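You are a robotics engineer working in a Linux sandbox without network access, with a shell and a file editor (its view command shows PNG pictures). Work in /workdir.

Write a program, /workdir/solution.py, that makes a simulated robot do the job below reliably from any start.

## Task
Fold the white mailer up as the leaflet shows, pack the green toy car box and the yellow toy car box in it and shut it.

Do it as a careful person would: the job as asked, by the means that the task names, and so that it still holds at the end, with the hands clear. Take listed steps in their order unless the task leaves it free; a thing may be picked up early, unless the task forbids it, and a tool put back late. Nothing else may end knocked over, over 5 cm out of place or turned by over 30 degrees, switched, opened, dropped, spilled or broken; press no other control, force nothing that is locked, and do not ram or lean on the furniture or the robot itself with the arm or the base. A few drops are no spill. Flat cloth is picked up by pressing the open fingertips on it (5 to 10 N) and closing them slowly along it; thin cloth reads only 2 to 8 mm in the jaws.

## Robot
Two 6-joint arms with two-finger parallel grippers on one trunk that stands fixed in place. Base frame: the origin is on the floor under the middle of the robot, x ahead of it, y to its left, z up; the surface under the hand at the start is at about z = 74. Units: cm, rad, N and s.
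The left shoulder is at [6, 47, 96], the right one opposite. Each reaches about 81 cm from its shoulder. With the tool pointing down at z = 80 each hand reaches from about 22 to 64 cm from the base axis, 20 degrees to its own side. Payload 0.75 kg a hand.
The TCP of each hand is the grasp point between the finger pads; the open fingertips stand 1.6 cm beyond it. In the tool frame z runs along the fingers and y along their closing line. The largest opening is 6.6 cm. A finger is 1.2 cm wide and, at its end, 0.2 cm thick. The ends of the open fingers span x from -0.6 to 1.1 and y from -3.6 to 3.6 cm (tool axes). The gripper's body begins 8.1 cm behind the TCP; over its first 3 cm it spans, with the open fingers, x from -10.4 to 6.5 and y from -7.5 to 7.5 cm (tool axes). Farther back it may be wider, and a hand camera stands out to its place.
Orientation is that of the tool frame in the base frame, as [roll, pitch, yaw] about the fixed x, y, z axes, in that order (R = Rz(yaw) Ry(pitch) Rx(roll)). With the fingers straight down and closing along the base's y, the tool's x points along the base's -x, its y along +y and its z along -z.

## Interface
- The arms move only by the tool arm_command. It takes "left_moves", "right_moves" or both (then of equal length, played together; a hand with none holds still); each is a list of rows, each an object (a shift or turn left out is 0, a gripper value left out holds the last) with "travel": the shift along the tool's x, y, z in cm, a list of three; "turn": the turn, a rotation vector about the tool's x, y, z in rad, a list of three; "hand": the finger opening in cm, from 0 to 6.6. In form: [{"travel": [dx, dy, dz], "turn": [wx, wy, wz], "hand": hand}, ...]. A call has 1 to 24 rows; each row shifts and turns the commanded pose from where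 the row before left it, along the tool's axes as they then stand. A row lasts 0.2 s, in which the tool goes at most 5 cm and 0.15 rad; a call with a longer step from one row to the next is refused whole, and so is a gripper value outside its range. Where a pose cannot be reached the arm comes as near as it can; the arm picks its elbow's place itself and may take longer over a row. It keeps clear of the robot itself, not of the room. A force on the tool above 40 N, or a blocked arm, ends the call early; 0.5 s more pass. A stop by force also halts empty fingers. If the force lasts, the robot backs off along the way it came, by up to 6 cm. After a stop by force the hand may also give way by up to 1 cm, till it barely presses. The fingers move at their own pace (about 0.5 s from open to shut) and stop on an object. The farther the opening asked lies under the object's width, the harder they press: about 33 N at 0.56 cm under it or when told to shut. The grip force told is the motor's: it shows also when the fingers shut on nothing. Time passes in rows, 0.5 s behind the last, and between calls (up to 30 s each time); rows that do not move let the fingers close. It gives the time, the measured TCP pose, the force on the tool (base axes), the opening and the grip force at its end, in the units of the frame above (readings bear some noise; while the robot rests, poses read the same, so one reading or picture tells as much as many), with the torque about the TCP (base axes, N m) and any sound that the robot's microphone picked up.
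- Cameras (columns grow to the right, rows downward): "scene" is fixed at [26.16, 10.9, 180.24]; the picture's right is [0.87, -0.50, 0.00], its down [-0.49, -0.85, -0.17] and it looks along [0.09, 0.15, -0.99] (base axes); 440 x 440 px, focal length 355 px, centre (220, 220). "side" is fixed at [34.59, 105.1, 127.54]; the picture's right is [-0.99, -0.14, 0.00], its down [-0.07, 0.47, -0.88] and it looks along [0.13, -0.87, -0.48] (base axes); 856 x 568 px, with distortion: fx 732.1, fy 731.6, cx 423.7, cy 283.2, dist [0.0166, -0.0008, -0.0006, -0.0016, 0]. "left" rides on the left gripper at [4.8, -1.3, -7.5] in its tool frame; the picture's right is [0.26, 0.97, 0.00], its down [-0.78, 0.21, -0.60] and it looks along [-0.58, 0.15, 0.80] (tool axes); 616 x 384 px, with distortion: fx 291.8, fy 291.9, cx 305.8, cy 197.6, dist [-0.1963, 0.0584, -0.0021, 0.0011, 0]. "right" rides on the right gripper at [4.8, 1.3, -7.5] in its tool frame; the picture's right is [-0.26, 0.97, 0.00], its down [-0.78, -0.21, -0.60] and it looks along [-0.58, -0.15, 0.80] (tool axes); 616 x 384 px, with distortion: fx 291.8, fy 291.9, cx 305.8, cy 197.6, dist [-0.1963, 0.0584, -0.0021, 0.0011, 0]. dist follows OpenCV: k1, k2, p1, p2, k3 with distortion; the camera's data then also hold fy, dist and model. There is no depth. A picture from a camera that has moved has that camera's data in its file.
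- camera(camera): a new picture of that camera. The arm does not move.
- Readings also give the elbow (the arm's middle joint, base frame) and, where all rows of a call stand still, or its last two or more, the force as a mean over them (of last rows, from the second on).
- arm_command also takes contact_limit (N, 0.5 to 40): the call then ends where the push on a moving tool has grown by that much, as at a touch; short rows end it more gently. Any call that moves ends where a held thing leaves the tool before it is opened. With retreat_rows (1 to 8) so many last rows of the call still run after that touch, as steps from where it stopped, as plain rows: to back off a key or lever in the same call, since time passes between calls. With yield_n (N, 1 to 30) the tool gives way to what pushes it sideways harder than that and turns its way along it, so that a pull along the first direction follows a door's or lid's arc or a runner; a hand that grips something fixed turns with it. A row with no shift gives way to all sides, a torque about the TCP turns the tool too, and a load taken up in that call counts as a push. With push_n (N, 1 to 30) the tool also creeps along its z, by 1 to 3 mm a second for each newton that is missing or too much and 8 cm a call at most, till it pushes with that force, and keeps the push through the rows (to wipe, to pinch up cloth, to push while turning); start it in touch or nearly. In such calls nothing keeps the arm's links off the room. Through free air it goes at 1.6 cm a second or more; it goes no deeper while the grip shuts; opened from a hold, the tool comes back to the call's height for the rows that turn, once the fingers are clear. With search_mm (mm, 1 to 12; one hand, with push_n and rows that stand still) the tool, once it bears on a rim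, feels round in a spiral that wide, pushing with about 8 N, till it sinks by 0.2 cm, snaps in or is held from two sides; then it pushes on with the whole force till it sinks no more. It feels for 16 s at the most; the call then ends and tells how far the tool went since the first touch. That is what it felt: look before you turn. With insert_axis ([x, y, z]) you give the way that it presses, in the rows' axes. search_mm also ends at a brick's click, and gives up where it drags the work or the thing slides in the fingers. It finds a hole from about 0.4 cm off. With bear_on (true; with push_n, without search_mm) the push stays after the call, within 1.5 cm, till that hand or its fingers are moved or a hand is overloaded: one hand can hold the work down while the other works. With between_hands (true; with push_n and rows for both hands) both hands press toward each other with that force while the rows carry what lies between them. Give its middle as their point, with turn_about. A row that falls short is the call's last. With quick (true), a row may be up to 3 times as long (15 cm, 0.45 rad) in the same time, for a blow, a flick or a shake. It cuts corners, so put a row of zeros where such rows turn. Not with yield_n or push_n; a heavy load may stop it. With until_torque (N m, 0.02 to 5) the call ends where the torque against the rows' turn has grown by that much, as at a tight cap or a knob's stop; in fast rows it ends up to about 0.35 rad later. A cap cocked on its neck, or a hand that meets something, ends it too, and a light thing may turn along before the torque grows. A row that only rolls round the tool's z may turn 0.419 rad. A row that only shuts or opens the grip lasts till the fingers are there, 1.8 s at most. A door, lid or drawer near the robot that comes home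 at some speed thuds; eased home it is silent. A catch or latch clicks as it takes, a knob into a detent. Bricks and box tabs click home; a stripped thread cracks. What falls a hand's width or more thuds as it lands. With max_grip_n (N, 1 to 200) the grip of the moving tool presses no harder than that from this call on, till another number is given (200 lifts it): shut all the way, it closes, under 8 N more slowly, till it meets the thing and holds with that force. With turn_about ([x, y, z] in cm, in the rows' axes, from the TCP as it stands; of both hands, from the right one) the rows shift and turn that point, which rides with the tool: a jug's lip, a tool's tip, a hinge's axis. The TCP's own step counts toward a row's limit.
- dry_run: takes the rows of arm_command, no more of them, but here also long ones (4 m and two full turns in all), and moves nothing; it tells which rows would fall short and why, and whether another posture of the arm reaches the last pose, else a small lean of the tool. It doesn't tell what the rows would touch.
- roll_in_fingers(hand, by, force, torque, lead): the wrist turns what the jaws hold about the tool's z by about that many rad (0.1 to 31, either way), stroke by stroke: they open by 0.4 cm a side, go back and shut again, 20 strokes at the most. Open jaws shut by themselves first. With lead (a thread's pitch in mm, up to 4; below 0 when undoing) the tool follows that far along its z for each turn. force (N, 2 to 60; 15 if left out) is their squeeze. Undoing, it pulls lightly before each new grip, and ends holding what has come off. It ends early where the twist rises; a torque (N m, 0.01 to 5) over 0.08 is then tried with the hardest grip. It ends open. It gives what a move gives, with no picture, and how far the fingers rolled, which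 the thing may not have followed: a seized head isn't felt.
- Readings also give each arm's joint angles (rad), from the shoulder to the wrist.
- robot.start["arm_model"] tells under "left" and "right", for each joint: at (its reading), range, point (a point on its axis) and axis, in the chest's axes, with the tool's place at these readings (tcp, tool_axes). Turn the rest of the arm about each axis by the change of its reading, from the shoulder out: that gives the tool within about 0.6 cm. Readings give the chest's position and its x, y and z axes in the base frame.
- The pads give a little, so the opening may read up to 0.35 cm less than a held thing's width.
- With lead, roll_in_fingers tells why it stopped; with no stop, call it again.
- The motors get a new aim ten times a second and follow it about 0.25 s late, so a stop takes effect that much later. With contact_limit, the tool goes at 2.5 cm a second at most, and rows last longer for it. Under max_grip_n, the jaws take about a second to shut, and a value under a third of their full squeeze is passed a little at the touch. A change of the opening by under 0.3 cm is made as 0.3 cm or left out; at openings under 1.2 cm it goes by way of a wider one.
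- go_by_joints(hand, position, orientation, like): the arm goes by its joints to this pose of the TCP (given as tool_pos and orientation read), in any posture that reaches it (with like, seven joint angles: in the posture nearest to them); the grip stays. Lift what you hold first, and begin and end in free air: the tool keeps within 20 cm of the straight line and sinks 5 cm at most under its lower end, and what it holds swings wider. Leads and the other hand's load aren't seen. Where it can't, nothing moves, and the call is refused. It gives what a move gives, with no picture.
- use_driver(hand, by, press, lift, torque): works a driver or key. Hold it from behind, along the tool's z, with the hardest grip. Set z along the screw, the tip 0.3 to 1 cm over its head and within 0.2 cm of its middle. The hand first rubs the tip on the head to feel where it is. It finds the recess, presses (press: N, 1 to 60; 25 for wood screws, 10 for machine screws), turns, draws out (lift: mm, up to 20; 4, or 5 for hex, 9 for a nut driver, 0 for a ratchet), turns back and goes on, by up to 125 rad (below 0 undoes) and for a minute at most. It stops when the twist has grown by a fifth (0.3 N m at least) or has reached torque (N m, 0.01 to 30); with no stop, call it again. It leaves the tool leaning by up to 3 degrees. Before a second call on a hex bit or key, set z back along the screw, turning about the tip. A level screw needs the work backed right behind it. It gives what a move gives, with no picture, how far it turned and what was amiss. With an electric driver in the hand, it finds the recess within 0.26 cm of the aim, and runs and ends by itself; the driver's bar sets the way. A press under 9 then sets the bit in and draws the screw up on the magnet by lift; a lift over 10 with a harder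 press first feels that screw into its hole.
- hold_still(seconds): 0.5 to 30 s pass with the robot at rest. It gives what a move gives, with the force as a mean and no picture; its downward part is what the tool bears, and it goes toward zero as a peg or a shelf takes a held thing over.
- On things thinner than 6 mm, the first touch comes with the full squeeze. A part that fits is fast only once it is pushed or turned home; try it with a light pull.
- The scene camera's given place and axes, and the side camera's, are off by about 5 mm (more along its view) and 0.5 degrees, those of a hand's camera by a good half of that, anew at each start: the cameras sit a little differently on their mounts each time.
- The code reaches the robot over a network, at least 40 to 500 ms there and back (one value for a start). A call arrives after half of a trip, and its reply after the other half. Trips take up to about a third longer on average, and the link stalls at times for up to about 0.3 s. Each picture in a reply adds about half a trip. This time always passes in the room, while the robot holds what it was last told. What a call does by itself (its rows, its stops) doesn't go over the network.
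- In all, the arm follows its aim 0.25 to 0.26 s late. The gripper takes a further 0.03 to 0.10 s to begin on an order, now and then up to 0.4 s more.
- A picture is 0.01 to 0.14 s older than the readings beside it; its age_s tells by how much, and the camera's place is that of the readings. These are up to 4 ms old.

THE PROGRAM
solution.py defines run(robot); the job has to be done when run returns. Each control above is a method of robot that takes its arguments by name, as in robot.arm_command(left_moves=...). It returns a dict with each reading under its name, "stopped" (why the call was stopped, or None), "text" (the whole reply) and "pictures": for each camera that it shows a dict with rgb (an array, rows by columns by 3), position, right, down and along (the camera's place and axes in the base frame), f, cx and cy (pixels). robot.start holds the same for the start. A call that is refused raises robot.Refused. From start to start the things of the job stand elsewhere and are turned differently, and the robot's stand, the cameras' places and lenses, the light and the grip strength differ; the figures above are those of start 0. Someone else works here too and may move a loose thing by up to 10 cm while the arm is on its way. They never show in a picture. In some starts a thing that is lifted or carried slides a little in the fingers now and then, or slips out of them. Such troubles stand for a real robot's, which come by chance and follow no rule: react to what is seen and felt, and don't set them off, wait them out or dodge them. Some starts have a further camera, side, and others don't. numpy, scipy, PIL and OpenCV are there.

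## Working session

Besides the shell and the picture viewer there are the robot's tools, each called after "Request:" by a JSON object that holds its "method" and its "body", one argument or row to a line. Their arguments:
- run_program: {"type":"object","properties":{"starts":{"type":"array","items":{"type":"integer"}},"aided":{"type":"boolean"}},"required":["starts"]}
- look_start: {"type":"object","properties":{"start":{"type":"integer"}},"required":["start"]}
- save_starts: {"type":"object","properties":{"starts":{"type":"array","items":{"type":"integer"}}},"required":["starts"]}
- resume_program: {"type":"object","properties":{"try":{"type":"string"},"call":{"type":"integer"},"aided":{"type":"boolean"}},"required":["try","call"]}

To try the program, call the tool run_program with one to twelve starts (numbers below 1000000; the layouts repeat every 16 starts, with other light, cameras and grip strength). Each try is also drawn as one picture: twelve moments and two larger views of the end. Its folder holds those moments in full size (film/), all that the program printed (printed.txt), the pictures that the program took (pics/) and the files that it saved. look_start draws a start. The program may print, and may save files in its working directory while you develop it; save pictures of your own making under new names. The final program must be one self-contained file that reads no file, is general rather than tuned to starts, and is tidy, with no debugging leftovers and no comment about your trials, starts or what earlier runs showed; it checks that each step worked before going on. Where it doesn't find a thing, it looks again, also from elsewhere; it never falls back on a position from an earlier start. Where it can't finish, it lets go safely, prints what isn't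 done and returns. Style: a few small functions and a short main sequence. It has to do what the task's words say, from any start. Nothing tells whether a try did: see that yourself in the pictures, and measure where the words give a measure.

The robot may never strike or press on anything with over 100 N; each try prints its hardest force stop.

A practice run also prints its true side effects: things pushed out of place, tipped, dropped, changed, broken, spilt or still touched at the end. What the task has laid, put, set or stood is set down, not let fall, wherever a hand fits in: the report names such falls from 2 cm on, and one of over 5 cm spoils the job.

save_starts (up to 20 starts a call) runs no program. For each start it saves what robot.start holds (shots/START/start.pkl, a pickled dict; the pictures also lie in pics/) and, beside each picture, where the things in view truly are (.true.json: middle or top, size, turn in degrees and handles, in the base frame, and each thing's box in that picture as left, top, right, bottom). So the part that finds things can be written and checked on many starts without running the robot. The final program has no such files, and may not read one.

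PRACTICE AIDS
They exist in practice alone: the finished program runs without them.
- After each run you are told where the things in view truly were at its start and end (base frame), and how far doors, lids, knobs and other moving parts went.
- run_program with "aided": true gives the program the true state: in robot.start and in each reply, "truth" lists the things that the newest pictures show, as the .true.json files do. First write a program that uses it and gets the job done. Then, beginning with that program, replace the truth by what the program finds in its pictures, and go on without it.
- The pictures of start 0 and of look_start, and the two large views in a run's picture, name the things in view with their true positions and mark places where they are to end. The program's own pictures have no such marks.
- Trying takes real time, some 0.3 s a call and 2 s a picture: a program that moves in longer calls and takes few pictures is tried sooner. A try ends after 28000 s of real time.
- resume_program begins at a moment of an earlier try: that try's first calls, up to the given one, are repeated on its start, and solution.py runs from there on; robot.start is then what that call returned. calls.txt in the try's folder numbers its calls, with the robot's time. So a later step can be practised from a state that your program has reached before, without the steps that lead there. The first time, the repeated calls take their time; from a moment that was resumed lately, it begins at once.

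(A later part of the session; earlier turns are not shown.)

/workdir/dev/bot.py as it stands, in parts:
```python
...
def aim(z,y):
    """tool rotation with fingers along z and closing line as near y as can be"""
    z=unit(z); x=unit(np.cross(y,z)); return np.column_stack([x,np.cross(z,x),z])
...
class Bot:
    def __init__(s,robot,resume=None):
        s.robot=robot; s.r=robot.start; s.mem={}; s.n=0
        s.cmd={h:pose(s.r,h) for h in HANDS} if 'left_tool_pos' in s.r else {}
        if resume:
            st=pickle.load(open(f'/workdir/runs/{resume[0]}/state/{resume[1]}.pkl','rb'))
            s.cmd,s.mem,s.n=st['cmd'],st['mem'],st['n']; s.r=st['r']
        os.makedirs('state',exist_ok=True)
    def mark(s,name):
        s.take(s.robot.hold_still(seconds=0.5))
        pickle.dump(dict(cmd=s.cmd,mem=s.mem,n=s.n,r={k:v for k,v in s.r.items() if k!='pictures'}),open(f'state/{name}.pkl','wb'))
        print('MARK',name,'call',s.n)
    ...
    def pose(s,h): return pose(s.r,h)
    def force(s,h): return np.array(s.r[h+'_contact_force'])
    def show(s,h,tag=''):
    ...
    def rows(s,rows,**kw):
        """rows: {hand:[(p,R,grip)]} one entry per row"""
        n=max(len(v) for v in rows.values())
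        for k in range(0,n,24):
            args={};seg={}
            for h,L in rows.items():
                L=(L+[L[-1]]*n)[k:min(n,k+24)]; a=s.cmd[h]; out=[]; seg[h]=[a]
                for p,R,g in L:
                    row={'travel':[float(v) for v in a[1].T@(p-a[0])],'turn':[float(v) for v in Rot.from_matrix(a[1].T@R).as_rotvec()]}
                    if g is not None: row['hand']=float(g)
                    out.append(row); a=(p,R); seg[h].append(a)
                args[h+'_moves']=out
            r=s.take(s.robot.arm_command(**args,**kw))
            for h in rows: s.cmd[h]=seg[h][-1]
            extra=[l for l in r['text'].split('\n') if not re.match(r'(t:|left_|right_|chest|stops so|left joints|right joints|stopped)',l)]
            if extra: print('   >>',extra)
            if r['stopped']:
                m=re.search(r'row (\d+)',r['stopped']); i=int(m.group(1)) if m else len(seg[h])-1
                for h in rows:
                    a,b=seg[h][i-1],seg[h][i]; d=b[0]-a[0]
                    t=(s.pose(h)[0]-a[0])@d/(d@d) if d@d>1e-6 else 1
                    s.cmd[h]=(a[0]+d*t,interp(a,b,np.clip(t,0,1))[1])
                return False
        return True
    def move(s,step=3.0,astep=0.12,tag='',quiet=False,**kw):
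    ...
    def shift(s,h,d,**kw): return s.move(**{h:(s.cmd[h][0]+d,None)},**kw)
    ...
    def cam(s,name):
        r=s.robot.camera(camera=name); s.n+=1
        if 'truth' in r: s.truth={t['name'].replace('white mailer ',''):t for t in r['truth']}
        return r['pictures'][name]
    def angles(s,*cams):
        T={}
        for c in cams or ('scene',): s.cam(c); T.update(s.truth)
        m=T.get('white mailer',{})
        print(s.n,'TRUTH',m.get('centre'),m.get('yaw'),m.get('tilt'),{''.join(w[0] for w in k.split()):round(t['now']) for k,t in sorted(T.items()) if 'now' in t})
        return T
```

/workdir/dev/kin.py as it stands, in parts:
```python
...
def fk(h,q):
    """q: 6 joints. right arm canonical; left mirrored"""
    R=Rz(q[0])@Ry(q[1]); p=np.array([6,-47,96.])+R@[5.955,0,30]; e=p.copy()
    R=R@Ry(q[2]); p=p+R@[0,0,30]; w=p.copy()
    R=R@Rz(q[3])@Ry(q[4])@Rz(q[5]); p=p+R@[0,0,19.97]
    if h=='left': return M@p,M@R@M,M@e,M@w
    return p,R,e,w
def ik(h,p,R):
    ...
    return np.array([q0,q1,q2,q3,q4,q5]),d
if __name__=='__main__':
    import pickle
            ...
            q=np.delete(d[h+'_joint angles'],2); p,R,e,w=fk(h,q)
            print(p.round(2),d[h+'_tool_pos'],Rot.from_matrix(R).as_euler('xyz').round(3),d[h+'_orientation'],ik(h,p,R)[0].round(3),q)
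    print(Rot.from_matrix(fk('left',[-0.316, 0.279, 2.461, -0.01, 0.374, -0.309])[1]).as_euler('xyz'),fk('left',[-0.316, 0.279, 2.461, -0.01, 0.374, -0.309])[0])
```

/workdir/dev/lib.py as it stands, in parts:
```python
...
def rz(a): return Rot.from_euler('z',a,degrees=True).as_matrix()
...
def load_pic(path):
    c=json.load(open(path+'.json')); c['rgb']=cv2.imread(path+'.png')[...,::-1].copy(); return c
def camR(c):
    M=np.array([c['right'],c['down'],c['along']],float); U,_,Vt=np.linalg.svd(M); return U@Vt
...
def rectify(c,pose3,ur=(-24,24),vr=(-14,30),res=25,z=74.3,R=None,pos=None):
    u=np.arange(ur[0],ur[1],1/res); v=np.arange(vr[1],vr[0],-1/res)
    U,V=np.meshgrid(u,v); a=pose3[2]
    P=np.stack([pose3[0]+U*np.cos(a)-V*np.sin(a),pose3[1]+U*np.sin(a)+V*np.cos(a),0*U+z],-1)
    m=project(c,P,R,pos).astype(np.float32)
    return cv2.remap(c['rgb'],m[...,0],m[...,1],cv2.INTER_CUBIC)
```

View /workdir/view/a.png

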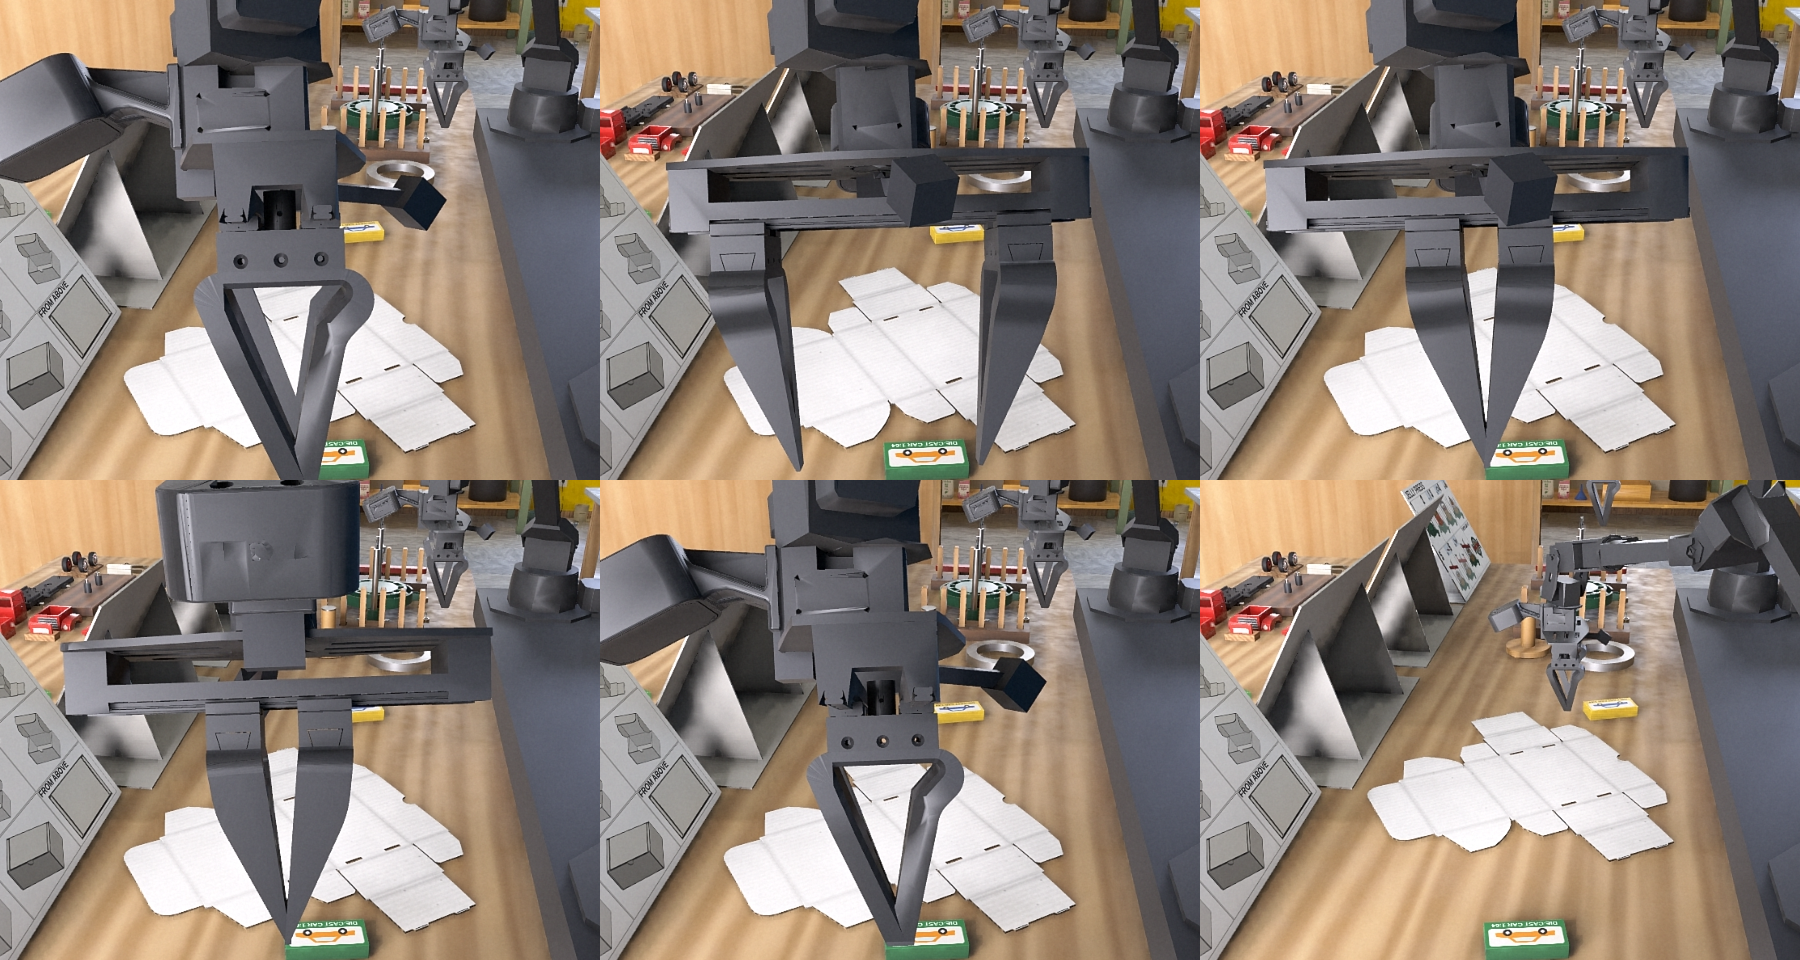

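```bash
cd /workdir; cat runs/004_start0/calls.txt | tr '\n' ';'; ls -a runs/004_start0
```

```text
1 1.9 s arm_command;2 4.5 s arm_command;3 4.8 s camera;4 8.6 s arm_command;5 8.9 s camera;6 10.7 s arm_command;7 11.7 s arm_command;8 12.0 s camera;9 17.9 s arm_command;10 19.3 s arm_command;11 19.6 s camera;12 23.4 s arm_command;13 23.7 s camera;14 24.1 s camera;15 27.5 s arm_command;16 30.3 s arm_command;17 35.3 s arm_command;18 38.5 s arm_command;19 40.4 s arm_command;20 44.0 s arm_command;21 45.2 s hold_still;22 49.3 s arm_command;23 51.7 s arm_command;24 56.3 s arm_command;25 57.9 s arm_command;26 58.1 s camera;27 58.6 s camera;28 60.0 s hold_still;.
..
calls.txt
film
film.png
pics
printed.txt
solution.py
state
```

```bash
cd /workdir; cat >> dev/bot.py <<'EOF'
class Frame:
    def __init__(s,x,y,yaw): s.o=np.array([x,y,74.]); s.R=rz(yaw)
    def __call__(s,u,v=None,w=None): return s.o+s.R@(np.array(u,float) if v is None else np.array([u,v,w],float))
def sph(az,el):
    az,el=np.radians([az,el]); return np.array([np.cos(az)*np.cos(el),np.sin(az)*np.cos(el),-np.sin(el)])
def tcp(tip,R,y=0): return np.array(tip)-R@[0,y,1.6]
EOF
cat > dev/mont.py <<'EOF'
import sys,glob,cv2,numpy as np
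# usage: mont.py run cam[,cam] cols [x0 y0 x1 y1 scale] [from:to]
run=sorted(glob.glob(f'/workdir/runs/{sys.argv[1]}*'))[-1] if sys.argv[1]!='last' else sorted(glob.glob('/workdir/runs/*'))[-1]
cams=sys.argv[2].split(','); cols=int(sys.argv[3]); a=sys.argv[4:]
sl=slice(None)
if a and ':' in a[-1]: sl=slice(*[int(x) if x else None for x in a.pop().split(':')])
fs=[f for f in sorted(glob.glob(run+'/pics/*.png'),key=lambda f:int(f.split('/')[-1].split('_')[0])) if f[:-4].split('_')[-1] in cams and '/000_' not in f][sl]
ims=[]
for f in fs:
    im=cv2.imread(f)
    if f[:-4].split('_')[-1] in('left','right'): im=im[::-1,::-1]
    if len(a)>=4: im=im[int(a[1]):int(a[3]),int(a[0]):int(a[2])]
    s=float(a[-1]) if len(a) in(1,5) else 1
    im=cv2.resize(im,None,fx=s,fy=s,interpolation=cv2.INTER_CUBIC if s>1 else cv2.INTER_AREA)
    cv2.putText(im,f.split('/')[-1][:-4],(3,14),0,0.5,(0,255,255),1); ims.append(im)
H=max(i.shape[0] for i in ims);W=max(i.shape[1] for i in ims)
out=np.zeros((H*((len(ims)+cols-1)//cols),W*min(cols,len(ims)),3),np.uint8)
for k,i in enumerate(ims): out[k//cols*H:k//cols*H+i.shape[0],k%cols*W:k%cols*W+i.shape[1]]=i
cv2.imwrite('/workdir/view/a.png',out); print(run,len(ims),out.shape)
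EOF
cat > solution.py <<'EOF'
import sys; sys.path.insert(0,'/workdir/dev')
from bot import *
def run(robot):
    b=Bot(robot,('004_start0','slid'))
    b.cmd['left']=(b.cmd['left'][0]+[0,0,-1.7],b.cmd['left'][1])
    F=Frame(38.7,10.5,-57)
    Rl=aim(sph(-57,35),[0,0,1]); Rr=aim(sph(60,55),[-1,1,0])
    b.move(left=[([35,30,95],D),(tcp(F(-24,0,5),Rl,-3.3),Rl)],right=[([35,-10,95],Rr,0),(tcp(F(3,0,3),Rr),Rr)])
    b.shift('right',[0,0,-4],step=0.3,contact_limit=4)
    b.shift('right',[0,0,-0.8])
    b.move(left=(tcp(F(-23,0,1.5),Rl,-3.3),Rl))
    b.shift('left',[0,0,-3],step=0.3,contact_limit=3)
    b.shift('left',[0,0,-0.1])
    b.angles('side');b.cam('left')
    b.mark('ready')
    for i in range(4):
        b.shift('left',F.R@[1,0,0],step=0.25)
        b.angles('side');b.cam('left')
    b.shift('left',F.R@[0.3,0,1.5],step=0.25)
    b.angles('side');b.cam('left')
    b.mark('in')
EOF
```

```text
(no output)
```

Request:
{"method": "resume_program", "body": {
  "try": "004_start0",
  "call": 28,
  "aided": true
}}

```text
start 0: the program ran to its end; ended at 93 s after 26 calls; force stops 0; side effects: none; picture: runs/005_start0/film.png
truly, at the start (base frame, cm): white mailer middle [40.4, 23.9, 74.1], turned -54.0 degrees; green toy car box middle [39.7, 47.3, 74.9], turned 12.0 degrees; white mailer inside top [40.7, 24.2, 74.3], turned -54.0 degrees; yellow toy car box middle [40.3, -9.4, 74.9], turned 19.0 degrees; white mailer right front ear middle [40.1, 10.3, 74.1], turned to -0.0 degrees (shut 90.0, open 0.0); white mailer left inner wall middle [29.3, 38.9, 74.1], turned to 0.0 degrees (shut 90.0, open 0.0); white mailer left wall top middle [31.3, 36.2, 74.1], turned to 0.0 degrees (shut 90.0, open 0.0); white mailer front wall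 middle [33.6, 18.9, 74.1], turned to 0.0 degrees (shut 90.0, open 0.0); white mailer left back ear middle [40.6, 37.6, 74.1], turned to 0.0 degrees (shut 90.0, open 0.0); white mailer left outer wall middle [33.3, 33.5, 74.1], turned to -0.0 degrees (shut 90.0, open 0.0); white mailer left lid wing middle [48.0, 41.9, 74.1], turned to 0.0 degrees (shut 90.0, open 0.0); white mailer right outer wall middle [47.4, 14.4, 74.1], turned to -0.0 degrees (shut 90.0, open 0.0); white mailer right wall top middle [49.4, 11.6, 74.1], turned to 0.0 degrees (shut 90.0, open 0.0); white mailer right inner wall middle [51.4, 9.0, 74.1], turned to 0.0 degrees (shut 90.0, open 0.0); white mailer left front ear middle [27.2, 27.8, 74.1], turned to -0.0 degrees (shut 90.0, open 0.0); white mailer back wall middle [47.2, 29.0, 74.1], turned to -0.0 degrees (shut 90.0, open 0.0)
truly, at the end (base frame, cm): white mailer middle [38.7, 10.5, 74.2], turned -57.0 degrees; green toy car box middle [39.7, 47.3, 74.9], turned 12.0 degrees; white mailer inside top [39.1, 10.7, 74.3], turned -57.0 degrees; yellow toy car box middle [31.3, -12.2, 74.9], turned 20.0 degrees; white mailer right outer wall middle [45.2, 0.5, 74.2], turned to -0.0 degrees (shut 90.0, open 0.0); white mailer right front ear middle [37.6, -3.1, 74.2], turned to 0.0 degrees (shut 90.0, open 0.0); white mailer front wall middle [31.7, 5.9, 74.2], turned to 0.0 degrees (shut 90.0, open 0.0); white mailer right wall top middle [47.0, -2.3, 74.2], turned to 0.0 degrees (shut 90.0, open 0.0); white mailer left wall top middle [30.5, 23.4, 74.2], turned to 0.0 degrees (shut 90.0, open 0.0); white mailer left inner wall middle [28.7, 26.1, 74.2], turned to 0.0 degrees (shut 90.0, open 0.0); white mailer left outer wall middle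 [32.3, 20.5, 74.2], turned to 0.0 degrees (shut 90.0, open 0.0); white mailer left back ear middle [39.8, 24.1, 74.2], turned to 0.0 degrees (shut 90.0, open 0.0); white mailer right back ear middle [51.6, 5.9, 74.2], turned to 0.0 degrees (shut 90.0, open 0.0); white mailer right inner wall middle [48.8, -5.1, 74.2], turned to 0.0 degrees (shut 90.0, open 0.0); white mailer back wall middle [45.9, 15.1, 74.2], turned to -0.0 degrees (shut 90.0, open 0.0); white mailer left front ear middle [25.9, 15.1, 74.2], turned to 0.0 degrees (shut 90.0, open 0.0)
truly, parts that move: white mailer right front ear turns from 90 (shut) to 0 (open) degrees: -0 at the start, -0 to -0 on the way, 0 at the end; white mailer left inner wall turns from 90 (shut) to 0 (open) degrees: 0 at the start, 0 to 0 on the way, 0 at the end; white mailer left wall top turns from 90 (shut) to 0 (open) degrees: 0 at the start, 0 to 0 on the way, 0 at the end; white mailer front wall turns from 90 (shut) to 0 (open) degrees: 0 at the start, 0 to 0 on the way, 0 at the end; white mailer left back ear turns from 90 (shut) to 0 (open) degrees: 0 at the start, 0 to 0 on the way, 0 at the end; white mailer left outer wall turns from 90 (shut) to 0 (open) degrees: -0 at the start, -0 to -0 on the way, 0 at the end; white mailer left lid wing turns from 90 (shut) to 0 (open) degrees: 0 at the start, 0 to 0 on the way, 0 at the end; white mailer right outer wall turns from 90 (shut) to 0 (open) degrees: -0 at the start, -0 to -0 on the way, -0 at the end
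t of reach, approached as far as the arm can: row 5 (row 5: joint 4 at its end (1 is at the shoulder); short by 0.5 cm and 0.105 rad)']
30  l p[28.62 29.67 86.73] e[ 2.67 -0.47  4.11] de[-5.3 14.9 32. ] F[-1.8 -2.   3.7] w6.6  
30  r p[39.21  3.6  81.58] e[-0.67 -3.59  3.27] de[-0.   0.5 -0.1] F[-2.8 -6.6  0.5] w0.02  
31  r p[39.28  3.71 77.56] e[-0.6  -3.48  3.25] de[-0.1  0.8 -0.3] F[-3.8 -5.7  2.8] w0.02  
32  r p[39.31  3.71 76.86] e[-0.57 -3.48  3.35] de[-0.   0.7 -0.3] F[-3.1 -4.2  1.4] w0.02  
33  l p[28.43 28.8  82.98] e[ 1.94 -0.5   3.86] de[-4.8 14.6 30.9] F[-0.6  0.9  3.5] w6.6  
   >> ["left hand out of reach, approached as far as the arm can: row 4 (row 4: the arm would meet the robot's body; short by 0.3 cm and 0.0 rad)"]
34  l p[28.43 28.72 82.94] e[ 1.94 -0.58  6.82] de[-4.9 14.2 30.5] F[-0.2 -0.8  2.8] w6.6  
35  l p[28.43 28.72 82.94] e[ 1.94 -0.58  6.92] de[-4.9 14.2 30.5] F[-0.1  0.2  3.6] w6.6  
36 TRUTH [38.7, 10.5, 74.2] -57.0 0 {'bw': 0, 'fw': 0, 'lbe': 0, 'lfe': 0, 'liw': 0, 'low': 0, 'lwt': 0, 'rbe': 0, 'rfe': 0, 'riw': 0, 'row': 0, 'rwt': 0}
MARK ready call 38
39  l p[29.13 28.44 82.77] e[ 2.09 -0.02  6.75] de[-4.6 14.3 30.5] F[-3.9  0.1  1.6] w6.6  
40 TRUTH [38.7, 10.5, 74.2] -57.0 0 {'bw': 0, 'fw': 0, 'lbe': 0, 'lfe': 0, 'liw': 0, 'low': 0, 'lwt': 0, 'rbe': 0, 'rfe': 0, 'riw': 0, 'row': 0, 'rwt': 0}
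42  l p[29.97 27.93 82.69] e[2.39 0.31 6.67] de[-4.6 14.3 30.9] F[-4.  -0.5  3.2] w6.6  
43 TRUTH [38.7, 10.5, 74.2] -57.0 0 {'bw': 0, 'fw': 0, 'lbe': 0, 'lfe': 0, 'liw': 0, 'low': 0, 'lwt': 0, 'rbe': 0, 'rfe': 0, 'riw': 0, 'row': 0, 'rwt': 0}
45  l p[30.78 27.42 82.49] e[2.66 0.63 6.47] de[-4.8 14.4 31.2] F[-1.9  2.3  2.5] w6.6  
46 TRUTH [38.7, 10.5, 74.2] -57.0 0 {'bw': 0, 'fw': 0, 'lbe': 0, 'lfe': 0, 'liw': 0, 'low': 0, 'lwt': 0, 'rbe': 0, 'rfe': 0, 'riw': 0, 'row': 0, 'rwt': 0}
48  l p[31.5  26.82 82.41] e[2.83 0.87 6.39] de[-4.7 14.4 31. ] F[-3.9  1.1  2.2] w6.6  
49 TRUTH [38.7, 10.5, 74.2] -57.0 0 {'bw': 0, 'fw': 0, 'lbe': 0, 'lfe': 0, 'liw': 0, 'low': 0, 'lwt': 0, 'rbe': 0, 'rfe': 0, 'riw': 0, 'row': 0, 'rwt': 0}
   >> ['left hand out of reach, approached as far as the arm can: row 5 (row 5: joint 4 at its end (1 is at the shoulder); short by 0.4 cm and 0.017 rad)']
51  l p[31.76 27.04 82.7 ] e[2.93 1.35 5.18] de[-4.  15.1 31.7] F[-2.5 -1.  -5.1] w6.6  
52 TRUTH [38.7, 10.5, 74.2] -57.0 0 {'bw': 0, 'fw': 0, 'lbe': 0, 'lfe': 0, 'liw': 0, 'low': 0, 'lwt': 0, 'rbe': 0, 'rfe': 0, 'riw': 0, 'row': 0, 'rwt': 0}
MARK in call 54
```

```bash
cd /workdir; head -8 runs/005_start0/printed.txt | cut -c1-420; python3 -c "import mujoco" ; which gcc g++ cc; python3 dev/mont.py last side 2 0:1
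```

```text
   >> ['left hand out of reach, approached as far as the arm can: row 5 (row 5: joint 4 at its end (1 is at the shoulder); short by 0.5 cm and 0.105 rad)']
30  l p[28.62 29.67 86.73] e[ 2.67 -0.47  4.11] de[-5.3 14.9 32. ] F[-1.8 -2.   3.7] w6.6  
30  r p[39.21  3.6  81.58] e[-0.67 -3.59  3.27] de[-0.   0.5 -0.1] F[-2.8 -6.6  0.5] w0.02  
31  r p[39.28  3.71 77.56] e[-0.6  -3.48  3.25] de[-0.1  0.8 -0.3] F[-3.8 -5.7  2.8] w0.02  
32  r p[39.31  3.71 76.86] e[-0.57 -3.48  3.35] de[-0.   0.7 -0.3] F[-3.1 -4.2  1.4] w0.02  
33  l p[28.43 28.8  82.98] e[ 1.94 -0.5   3.86] de[-4.8 14.6 30.9] F[-0.6  0.9  3.5] w6.6  
   >> ["left hand out of reach, approached as far as the arm can: row 4 (row 4: the arm would meet the robot's body; short by 0.3 cm and 0.0 rad)"]
34  l p[28.43 28.72 82.94] e[ 1.94 -0.58  6.82] de[-4.9 14.2 30.5] F[-0.2 -0.8  2.8] w6.6  
/workdir/runs/005_start0 1 (568, 856, 3)which: no gcc in (/usr/local/sbin:/usr/local/bin:/usr/sbin:/usr/bin:/sbin:/bin)
which: no g++ in (/usr/local/sbin:/usr/local/bin:/usr/sbin:/usr/bin:/sbin:/bin)
which: no cc in (/usr/local/sbin:/usr/local/bin:/usr/sbin:/usr/bin:/sbin:/bin)
```

View /workdir/view/a.png

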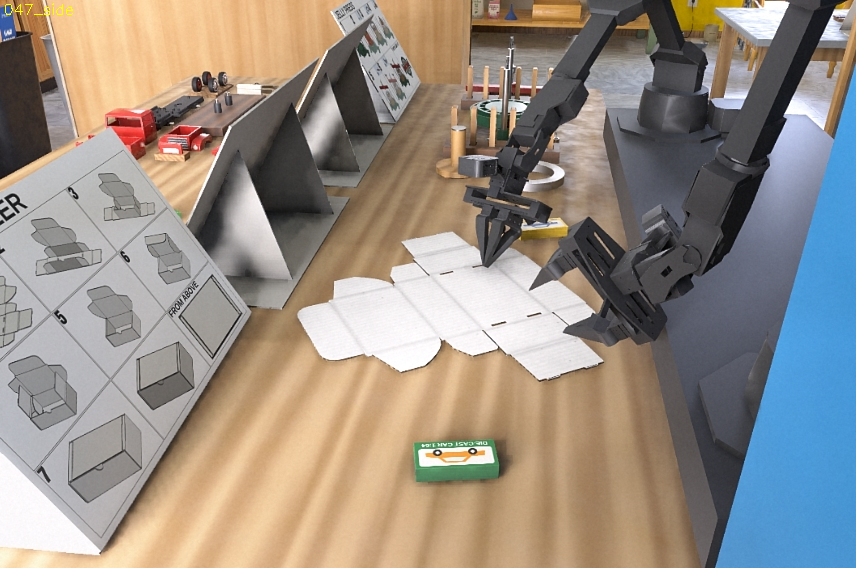

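```bash
cd /workdir; cat >> dev/lib.py <<'EOF'
def ray(c,px,R=None):
    R=camR(c) if R is None else R
    K=np.array([[c['f'],0,c['cx']],[0,c.get('fy',c['f']),c['cy']],[0,0,1]])
    p=cv2.undistortPointsIter(np.array(px,float).reshape(-1,1,2),K,np.array(c.get('dist',np.zeros(5)),float),None,None,(3,30,1e-6)).reshape(-1,2)
    return np.c_[p,np.ones(len(p))]@R
def hit(c,px,val=74.,ax=2):
    d=ray(c,px); o=np.array(c['position']); return o+d*((val-o[ax])/d[:,ax])[:,None]
EOF
python3 -c "
import sys; sys.path.insert(0,'dev')
from lib import *
c=load_pic('shots/0/pics/000_side')
print(hit(c,[(604,150),(650,340),(697,555)]))
print(hit(c,[(611,112),(665,320),(716,525)],17.2,0))
print(hit(c,[(100,553),(250,313),(283,309),(350,198)]))
import pickle
o=[]
for s in (0,4,3,13):
    c=pickle.load(open(f'shots/{s}/start.pkl','rb'))['pictures']['scene']
    im=rectify(c,[0,0,-np.pi/2],(-80,60),(5,90),res=5,z=74).copy()
    for x in range(10,90,10):
        for y in range(-60,81,10): cv2.circle(im,(int((80-y)*5),int((90-x)*5)),2 if x!=40 or y else 4,(255,0,0),-1)
    o.append(im)
cv2.imwrite('view/a.png',np.vstack([np.hstack(o[:2]),np.hstack(o[2:])])[...,::-1])
"
```

```text
[[ 16.93 -60.92  74.  ]
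 [ 16.45  19.35  74.  ]
 [ 16.72  55.41  74.  ]]
[[ 17.2  -53.9   84.68]
 [ 17.2   28.96  82.89]
 [ 17.2   59.16  81.67]]
[[ 70.36  62.85  74.  ]
 [ 71.76  20.27  74.  ]
 [ 67.49  18.53  74.  ]
 [ 67.74 -24.12  74.  ]]
```

View /workdir/view/a.png

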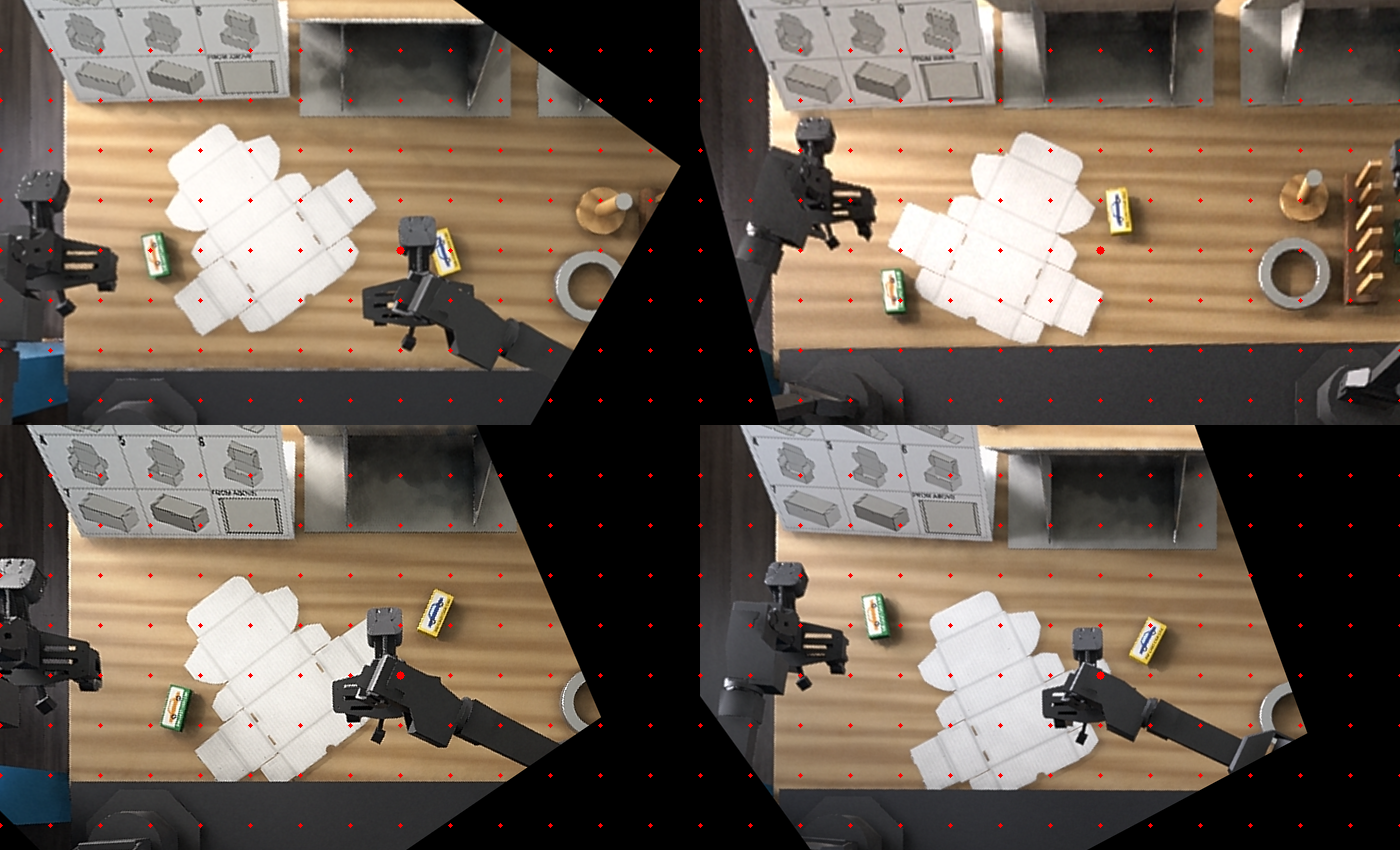

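```bash
cd /workdir; cat > dev/mock.py <<'EOF'
"""Offline check of a solution.py: reach, joint limits, table, platform and hand-hand clearance."""
import sys,os,pickle,itertools; sys.path.insert(0,'/workdir/dev')
from lib import *
import kin
def box(x,y,z): return np.array(list(itertools.product(x,y,z)),float)
def parts(h,w):
    g=w/2; P=[]
    for s in(1,-1):
        P.append(np.vstack([box((-.55,.6),(s*g,s*(g+.2)),(1.6,)),box((-2.9,2.9),(s*(g+.4),s*(g+2.7)),(-4.7,)),box((-2,2),(s*(g+.6),s*(g+2.7)),(-7.7,))]))
    P.append(np.vstack([box((-1.8,1.8),(-7.5,7.5),(-7.7,-10.4)),box((-3.2,3.2),(-1.5,1.5),(-10.4,))]))
    s=-1 if h=='left' else 1
    P.append(np.vstack([box((4.2,6.5),(s*.2,s*2.5),(-7.2,-9.6)),box((2,),(0,),(-9,))]))
    P.append(np.vstack([box((-10.4,-6),(-2.3,2.3),(-9.5,-14)),box((-2,),(-1,1),(-13,))]))
    P.append(box((-2.6,2.6),(-2.8,2.8),(-10.4,-22.5)))
    return P
def dist(A,B):
    v=A.mean(0)-B.mean(0)
    for i in range(60):
        s=A[np.argmin(A@v)]-B[np.argmax(B@v)]; d=v-s
        if d@d<1e-9 or v@v<1e-4 or v@d<1e-3*(v@v): break
        v=v-d*min(1,v@d/(d@d))
    return np.linalg.norm(v)
PLAT=box((-20,16.9),(-80,80),(60,83))
class Refused(Exception): pass
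class Mock:
    Refused=Refused
    def __init__(s,start):
        s.start=start; s.r=dict(start); s.c={h:pose(start,h) for h in('left','right')}; s.w={h:start[h+'_width'] for h in s.c}; s.n=0; s.q={}
    def world(s,h):
        p,R=s.c[h]; P=[x@R.T+p for x in parts(h,s.w[h])]
        q,_=kin.ik(h,p,R)
        if q is not None:
            _,_,e,w=kin.fk(h,q); d=(e-w)/30; cube=box((-2.2,2.2),(-2.2,2.2),(-2.2,2.2))
            P.append(np.vstack([cube+w+d*2,cube*1.2+w+d*10,cube*.8+e]))
        return P
    def reply(s,stopped=None):
        r=dict(s.r,stopped=stopped,text='',truth=[],pictures={})
        for h in s.c:
            r[h+'_tool_pos']=list(s.c[h][0]); r[h+'_orientation']=list(Rot.from_matrix(s.c[h][1]).as_euler('xyz')); r[h+'_width']=s.w[h]; r[h+'_contact_force']=[0,0,0]
        return r
    def arm_command(s,left_moves=None,right_moves=None,**kw):
        M={h:m for h,m in(('left',left_moves),('right',right_moves)) if m}; worst={}; stop=None
        def note(k,v):
            if k not in worst or v<worst[k]: worst[k]=v
        for i in range(len(next(iter(M.values())))):
            for h,m in M.items():
                p,R=s.c[h]; row=m[i]
                assert np.linalg.norm(row.get('travel',[0]))<=5.001 and np.linalg.norm(row.get('turn',[0]))<=.42
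                s.c[h]=(p+R@row.get('travel',[0,0,0]),R@Rot.from_rotvec(row.get('turn',[0,0,0])).as_matrix()); s.w[h]=row.get('hand',s.w[h])
                q,d=kin.ik(h,*s.c[h]); note(h[0]+' reach',60.5-d-1)
                if q is not None:
                    m_=np.minimum(q-kin.LO,kin.HI-q); note(h[0]+' joint%d'%m_.argmin(),m_.min()*10-0.5); note(h[0]+' sing',abs(q[4])*10-1.5)
                    if h in s.q: note(h[0]+' jump',(0.7-np.abs(q-s.q[h]).max()))
                    s.q[h]=q
            W={h:s.world(h) for h in s.c}
            for h in M:
                note(h[0]+' table',min(x[:,2].min() for x in W[h][2:])-74.3-0.7)
                note(h[0]+' plat',min(dist(x,PLAT) for x in W[h])-2.0)
                if 'contact_limit' in kw and min(x[:,2].min() for x in W[h][:2])<74.1: stop=f'stopped in row {i+1}'
            note('hands',min(dist(a,b) for a in W['left'] for b in W['right'])-1.5)
            if stop: break
        bad={k:round(float(v),1) for k,v in worst.items() if v<0}
        if bad: print('   ** MOCK',bad)
        return s.reply(stop)
    def hold_still(s,**kw): return s.reply()
    def go_by_joints(s,hand,position,orientation,**kw):
        s.c[hand]=(np.array(position,float),Rot.from_euler('xyz',orientation).as_matrix()); s.q.pop(hand,None); return s.reply()
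    def camera(s,camera): return dict(stopped=None,truth=[],pictures={camera:pickle.load(open('/workdir/shots/0/start.pkl','rb'))['pictures'][camera]})
if __name__=='__main__':
    import re
    src=open('/workdir/solution.py').read(); m=re.search(r"Bot\(robot,\('(\w+)','(\w+)'\)",src)
    if m:
        st=pickle.load(open(f'/workdir/runs/{m[1]}/state/{m[2]}.pkl','rb')); start=st['r']; M=Mock(start); M.c=dict(st['cmd'])
    else: M=Mock(pickle.load(open('/workdir/shots/0/start.pkl','rb')))
    os.makedirs('/tmp/mock',exist_ok=True); os.chdir('/tmp/mock')
    import bot; bot.Bot.show=lambda s,h,tag='':print(s.n,h[0],tag,s.cmd[h][0].round(1),end='; '); bot.Bot.angles=lambda s,*a:{}
    ns={}; exec(src,ns); ns['run'](M); print()
EOF
python3 - <<'EOF'
s=open('/workdir/dev/bot.py').read()
s=s.replace("""            if r['stopped']:
""","""            if 'out of reach' in r['text']:
                for h in rows: s.cmd[h]=s.pose(h)
                return False
            if r['stopped']:
""")
open('/workdir/dev/bot.py','w').write(s)
EOF
cat > solution.py <<'EOF'
import sys; sys.path.insert(0,'/workdir/dev')
from bot import *
def run(robot):
    b=Bot(robot,('004_start0','slid'))
    b.cmd['left']=(b.cmd['left'][0]+[0,0,-1.7],b.cmd['left'][1])
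    F=Frame(38.7,10.5,-57)
    # friction test: drag with closed tips
    b.move(left=([38,12,80],rz(33)@D,6.6))
    b.move(left=([38.7,10.5,77],None))
    b.shift('left',[0,0,-2],step=0.3,contact_limit=4)
    b.shift('left',[0,0,-1.0])
    b.shift('left',[3,0,0],step=0.5)
    b.angles('side')
    b.move(left=(None,D),astep=0.06)
    b.angles('side')
    b.shift('left',[0,-5,0],step=0.5)
    b.angles('side')
    b.shift('left',[0,0,6])
    b.mark('slid')
EOF
python3 dev/mock.py
```

```text
   >> ['']
29 l  [38. 12. 80.];    >> ['']
30 l  [38.7 10.5 77. ];    >> ['']
31 l  [38.7 10.5 75. ];    >> ['']
32 l  [38.7 10.5 74. ];    >> ['']
33 l  [41.7 10.5 74. ];    >> ['']
34 l  [41.7 10.5 74. ];    >> ['']
35 l  [41.7  5.5 74. ];    >> ['']
36 l  [41.7  5.5 80. ]; MARK slid call 37
```

```bash
cd /workdir; sed -i "s/if not re.match(r'(t:/if l and not re.match(r'(t:/" dev/bot.py; cat > solution.py <<'EOF'
import sys; sys.path.insert(0,'/workdir/dev')
from bot import *
def frame(b,default):
    T=b.angles('scene','side')
    if 'white mailer' in T: m=T['white mailer']; return Frame(*m['centre'][:2],m['yaw'])
    return default
def run(robot):
    b=Bot(robot,('004_start0','slid'))
    b.cmd['left']=(b.cmd['left'][0]+[0,0,-1.7],b.cmd['left'][1])
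    b.move(left=([38,12,80],rz(33)@D,6.6))
    b.move(left=([38.7,10.5,77],None))
    b.shift('left',[0,0,-2],step=0.3,contact_limit=4)
    b.shift('left',[0,0,-1.0])
    b.shift('left',[3,0,0],step=0.5)
    b.angles('side')
    b.move(left=(None,D),astep=0.06)
    b.angles('side')
    b.shift('left',[0,-5,0],step=0.5)
    b.angles('side')
    b.shift('left',[0,0,6])
    b.move(left=([38,35,92],D))
    F=frame(b,Frame(41,5,-90))
    b.mark('slid')
    az=np.degrees(np.arctan2(F.R[1,0],F.R[0,0]))
    Rl=aim(sph(az,35),[0,0,-1]); Rr=aim(sph(60,60),[-1,1,0])
    b.move(left=[(tcp(F(-24,0,5),Rl,3.3),Rl)],right=[([35,-10,90],Rr,0),(tcp(F(3,0,3),Rr),Rr)])
    b.shift('right',[0,0,-4],step=0.3,contact_limit=4)
    b.shift('right',[0,0,-0.8])
    b.move(left=(tcp(F(-23,0,1.5),Rl,3.3),Rl))
    b.shift('left',[0,0,-3],step=0.3,contact_limit=3)
    b.shift('left',[0,0,-0.1])
    b.angles('side');b.cam('left')
    b.mark('ready')
    for i in range(4):
        b.shift('left',F.R@[1,0,0],step=0.25)
        b.angles('side');b.cam('left')
    b.shift('left',F.R@[0.3,0,1.5],step=0.25)
    b.angles('side');b.cam('left')
    b.mark('in')
EOF
python3 dev/mock.py
```

```text
29 l  [38. 12. 80.]; 30 l  [38.7 10.5 77. ]; 31 l  [38.7 10.5 75. ]; 32 l  [38.7 10.5 74. ]; 33 l  [41.7 10.5 74. ]; 34 l  [41.7 10.5 74. ]; 35 l  [41.7  5.5 74. ]; 36 l  [41.7  5.5 80. ]; 37 l  [38. 35. 92.]; MARK slid call 38
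39 l  [41.  28.4 82.6]; 39 r  [40.6  1.3 78.4]; 40 r  [40.6  1.3 75.5]; 41 r  [40.6  1.3 74.7]; 42 l  [41.  27.4 79.1]; 43 l  [41.  27.4 77.8]; 44 l  [41.  27.4 77.7]; MARK ready call 46
47 l  [41.  26.4 77.7]; 49 l  [41.  25.4 77.7]; 51 l  [41.  24.4 77.7]; 53 l  [41.  23.4 77.7]; 55 l  [41.  23.1 79.2]; MARK in call 57
```

Request:
{"method": "resume_program", "body": {
  "try": "004_start0",
  "call": 28,
  "aided": true
}}

```text
start 0: the program ran to its end; ended at 112 s after 40 calls; force stops 0; side effects: swap mailer is still touched; picture: runs/006_start0/film.png
truly, at the start (base frame, cm): white mailer middle [40.4, 23.9, 74.1], turned -54.0 degrees; green toy car box middle [39.7, 47.3, 74.9], turned 12.0 degrees; white mailer inside top [40.7, 24.2, 74.3], turned -54.0 degrees; yellow toy car box middle [40.3, -9.4, 74.9], turned 19.0 degrees; white mailer right front ear middle [40.1, 10.3, 74.1], turned to -0.0 degrees (shut 90.0, open 0.0); white mailer left inner wall middle [29.3, 38.9, 74.1], turned to 0.0 degrees (shut 90.0, open 0.0); white mailer left wall top middle [31.3, 36.2, 74.1], turned to 0.0 degrees (shut 90.0, open 0.0); white mailer front wall middle [33.6, 18.9, 74.1], turned to 0.0 degrees (shut 90.0, open 0.0); white mailer left back ear middle [40.6, 37.6, 74.1], turned to 0.0 degrees (shut 90.0, open 0.0); white mailer left outer wall middle [33.3, 33.5, 74.1], turned to -0.0 degrees (shut 90.0, open 0.0); white mailer left lid wing middle [48.0, 41.9, 74.1], turned to 0.0 degrees (shut 90.0, open 0.0); white mailer right outer wall middle [47.4, 14.4, 74.1], turned to -0.0 degrees (shut 90.0, open 0.0); white mailer right wall top middle [49.4, 11.6, 74.1], turned to 0.0 degrees (shut 90.0, open 0.0);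 white mailer right inner wall middle [51.4, 9.0, 74.1], turned to 0.0 degrees (shut 90.0, open 0.0); white mailer left front ear middle [27.2, 27.8, 74.1], turned to -0.0 degrees (shut 90.0, open 0.0); white mailer back wall middle [47.2, 29.0, 74.1], turned to -0.0 degrees (shut 90.0, open 0.0)
truly, at the end (base frame, cm): white mailer middle [41.3, 5.7, 74.1], turned -58.0 degrees; green toy car box middle [39.7, 47.3, 74.9], turned 12.0 degrees; white mailer inside top [41.6, 5.9, 74.3], turned -58.0 degrees; yellow toy car box middle [31.3, -12.2, 74.9], turned 20.0 degrees; white mailer left inner wall middle [31.3, 21.4, 74.1], turned to 0.1 degrees (shut 90.0, open 0.0); white mailer left wall top middle [33.1, 18.6, 74.2], turned to -0.1 degrees (shut 90.0, open 0.0); white mailer left outer wall middle [34.9, 15.7, 74.2], turned to 0.0 degrees (shut 90.0, open 0.0); white mailer front wall middle [34.2, 1.2, 74.2], turned to 0.0 degrees (shut 90.0, open 0.0); white mailer right outer wall middle [47.7, -4.4, 74.2], turned to 0.0 degrees (shut 90.0, open 0.0); white mailer back wall middle [48.5, 10.2, 74.1], turned to -0.0 degrees (shut 90.0, open 0.0); white mailer left back ear middle [42.5, 19.3, 74.2], turned to 0.0 degrees (shut 90.0, open 0.0); white mailer right front ear middle [40.1, -8.0, 74.2], turned to 0.0 degrees (shut 90.0, open 0.0); white mailer right back ear middle [54.2, 1.0, 74.2], turned to 0.0 degrees (shut 90.0, open 0.0); white mailer right wall top middle [49.5, -7.2, 74.2], turned to 0.0 degrees (shut 90.0, open 0.0); white mailer left front ear middle [28.5, 10.4, 74.2], turned to 0.0 degrees (shut 90.0, open 0.0); white mailer right inner wall middle [51.3, -10.0, 74.2], turned to 0.0 degrees (shut 90.0, open 0.0)
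truly, parts that move: white mailer right front ear turns from 90 (shut) to 0 (open) degrees: -0 at the start, -0 to -0 on the way, 0 at the end; white mailer left inner wall turns from 90 (shut) to 0 (open) degrees: 0 at the start, 0 to 0.1 on the way, 0.1 at the end; white mailer left wall top turns from 90 (shut) to 0 (open) degrees: 0 at the start, -0.1 to 0 on the way, -0.1 at the end; white mailer front wall turns from 90 (shut) to 0 (open) degrees: 0 at the start, 0 to 0 on the way, 0 at the end; white mailer left back ear turns from 90 (shut) to 0 (open) degrees: 0 at the start, 0 to 0 on the way, 0 at the end; white mailer left outer wall turns from 90 (shut) to 0 (open) degrees: -0 at the start, -0 to -0 on the way, 0 at the end; white mailer left lid wing turns from 90 (shut) to 0 (open) degrees: 0 at the start, 0 to 0 on the way, 0 at the end; white mailer right outer wall turns from 90 (shut) to 0 (open) degrees: -0 at the start, -0 to -0 on the way, 0 at the end
rbe': 0, 'rfe': 0, 'rlw': 0, 'row': 0, 'rwt': 0}
39  l p[41.99  5.9  79.58] e[ 0.29  0.4  -0.42] de[ 1.5  0.1 -0.1] F[ 2.8 -2.5 -3.6] w6.6  
40  l p[38.59 34.71 92.94] e[ 0.59 -0.29  0.94] de[ 0.1 -0.4  0.2] F[ 5.6 -1.8 -0.3] w6.6  
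42 TRUTH [40.7, 5.9, 74.2] -58.0 0 {'bw': 0, 'lbe': 0, 'lfe': 0, 'liw': 0, 'llw': 0, 'low': 0, 'lwt': 0, 'l': 0, 'rfe': 0, 'tf': 0}
MARK slid call 43
44  l p[29.1  25.44 83.92] e[ 0.81 -0.32  1.3 ] de[-0.  -1.1  0.5] F[2.1 0.1 3.5] w6.6  
44  r p[41.88  2.38 78.54] e[-0.01 -0.28  0.15] de[ 0.1  0.4 -0.5] F[-4.8 -6.1  2.5] w0.02  
45  r p[42.11  2.78 76.17] e[0.22 0.12 0.  ] de[ 0.   0.5 -0.4] F[-1.  -1.1  1.3] w0.02 stopped in row 11 (right hand): the force on the tool changed by as mu 
46  r p[42.16  2.83 76.18] e[0.27 0.17 0.81] de[ 0.3  0.4 -0.3] F[-2.8 -4.3  4.4] w0.02  
47  l p[29.52 24.9  80.5 ] e[ 0.7  -0.01  1.38] de[ 0.1 -0.9  0.8] F[-1.6  1.3  3.5] w6.6  
48  l p[29.71 24.71 77.5 ] e[ 0.89 -0.2   1.38] de[-0.1 -0.8  0.8] F[-0.5  1.7  5.1] w6.6  
49  l p[29.71 24.69 77.47] e[ 0.89 -0.22  1.45] de[-0.2 -1.1  0.8] F[-1.6  2.8  6.8] w6.58  
50 TRUTH [40.9, 6.2, 74.1] -58.0 0 {'bw': 0, 'fw': 0, 'lbe': 0, 'lfe': 0, 'liw': 0, 'low': 0, 'lwt': 0, 'rbe': 0, 'rfe': 0, 'riw': 0, 'row': 0, 'rwt': 0}
MARK ready call 52
53  l p[30.22 24.13 77.42] e[0.87 0.07 1.4 ] de[ 0.  -1.3  0.8] F[-5.3  8.5  7.5] w6.53  
54 TRUTH [41.0, 6.0, 74.1] -58.0 0 {'bw': 0, 'fw': 0, 'lbe': 0, 'lfe': 0, 'liw': 0, 'low': 0, 'lwt': 0, 'rbe': 0, 'rfe': 0, 'riw': 0, 'row': 0, 'rwt': 0}
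56  l p[30.81 23.28 77.44] e[0.93 0.06 1.42] de[ 0.  -1.3  0.8] F[-4.1  6.4  6.7] w6.55  
57 TRUTH [41.1, 5.9, 74.1] -58.0 0 {'bw': 0, 'fw': 0, 'lbe': 0, 'lfe': 0, 'liw': 0, 'low': 0, 'lwt': 0, 'rbe': 0, 'rfe': 0, 'riw': 0, 'row': 0, 'rwt': 0}
59  l p[31.33 22.56 77.41] e[0.92 0.19 1.39] de[-0.  -1.4  0.9] F[-5.3  6.2  7.3] w6.53  
60 TRUTH [41.2, 5.8, 74.1] -58.0 0 {'bw': 0, 'fw': 0, 'lbe': 0, 'lfe': 0, 'liw': 0, 'low': 0, 'lwt': 0, 'rbe': 0, 'rfe': 0, 'riw': 0, 'row': 0, 'rwt': 0}
62  l p[31.86 21.82 77.4 ] e[0.92 0.3  1.38] de[-0.  -1.4  0.9] F[-5.   7.5  8.2] w6.53  
63 TRUTH [41.3, 5.7, 74.1] -58.0 0 {'bw': 0, 'fw': 0, 'lbe': 0, 'lfe': 0, 'liw': 0, 'low': 0, 'lwt': 0, 'rbe': 0, 'rfe': 0, 'riw': 0, 'row': 0, 'rwt': 0}
65  l p[31.97 21.32 78.54] e[0.87 0.06 1.02] de[ 0.4 -1.   0.7] F[ 0.1  0.1 -5.8] w6.6  
66 TRUTH [41.3, 5.7, 74.1] -58.0 0 {'bw': 0, 'fw': 0, 'lbe': 0, 'lfe': 0, 'liw': 0, 'low': 0, 'lwt': 0, 'rbe': 0, 'rfe': 0, 'riw': 0, 'row': 0, 'rwt': 0}
MARK in call 68
```

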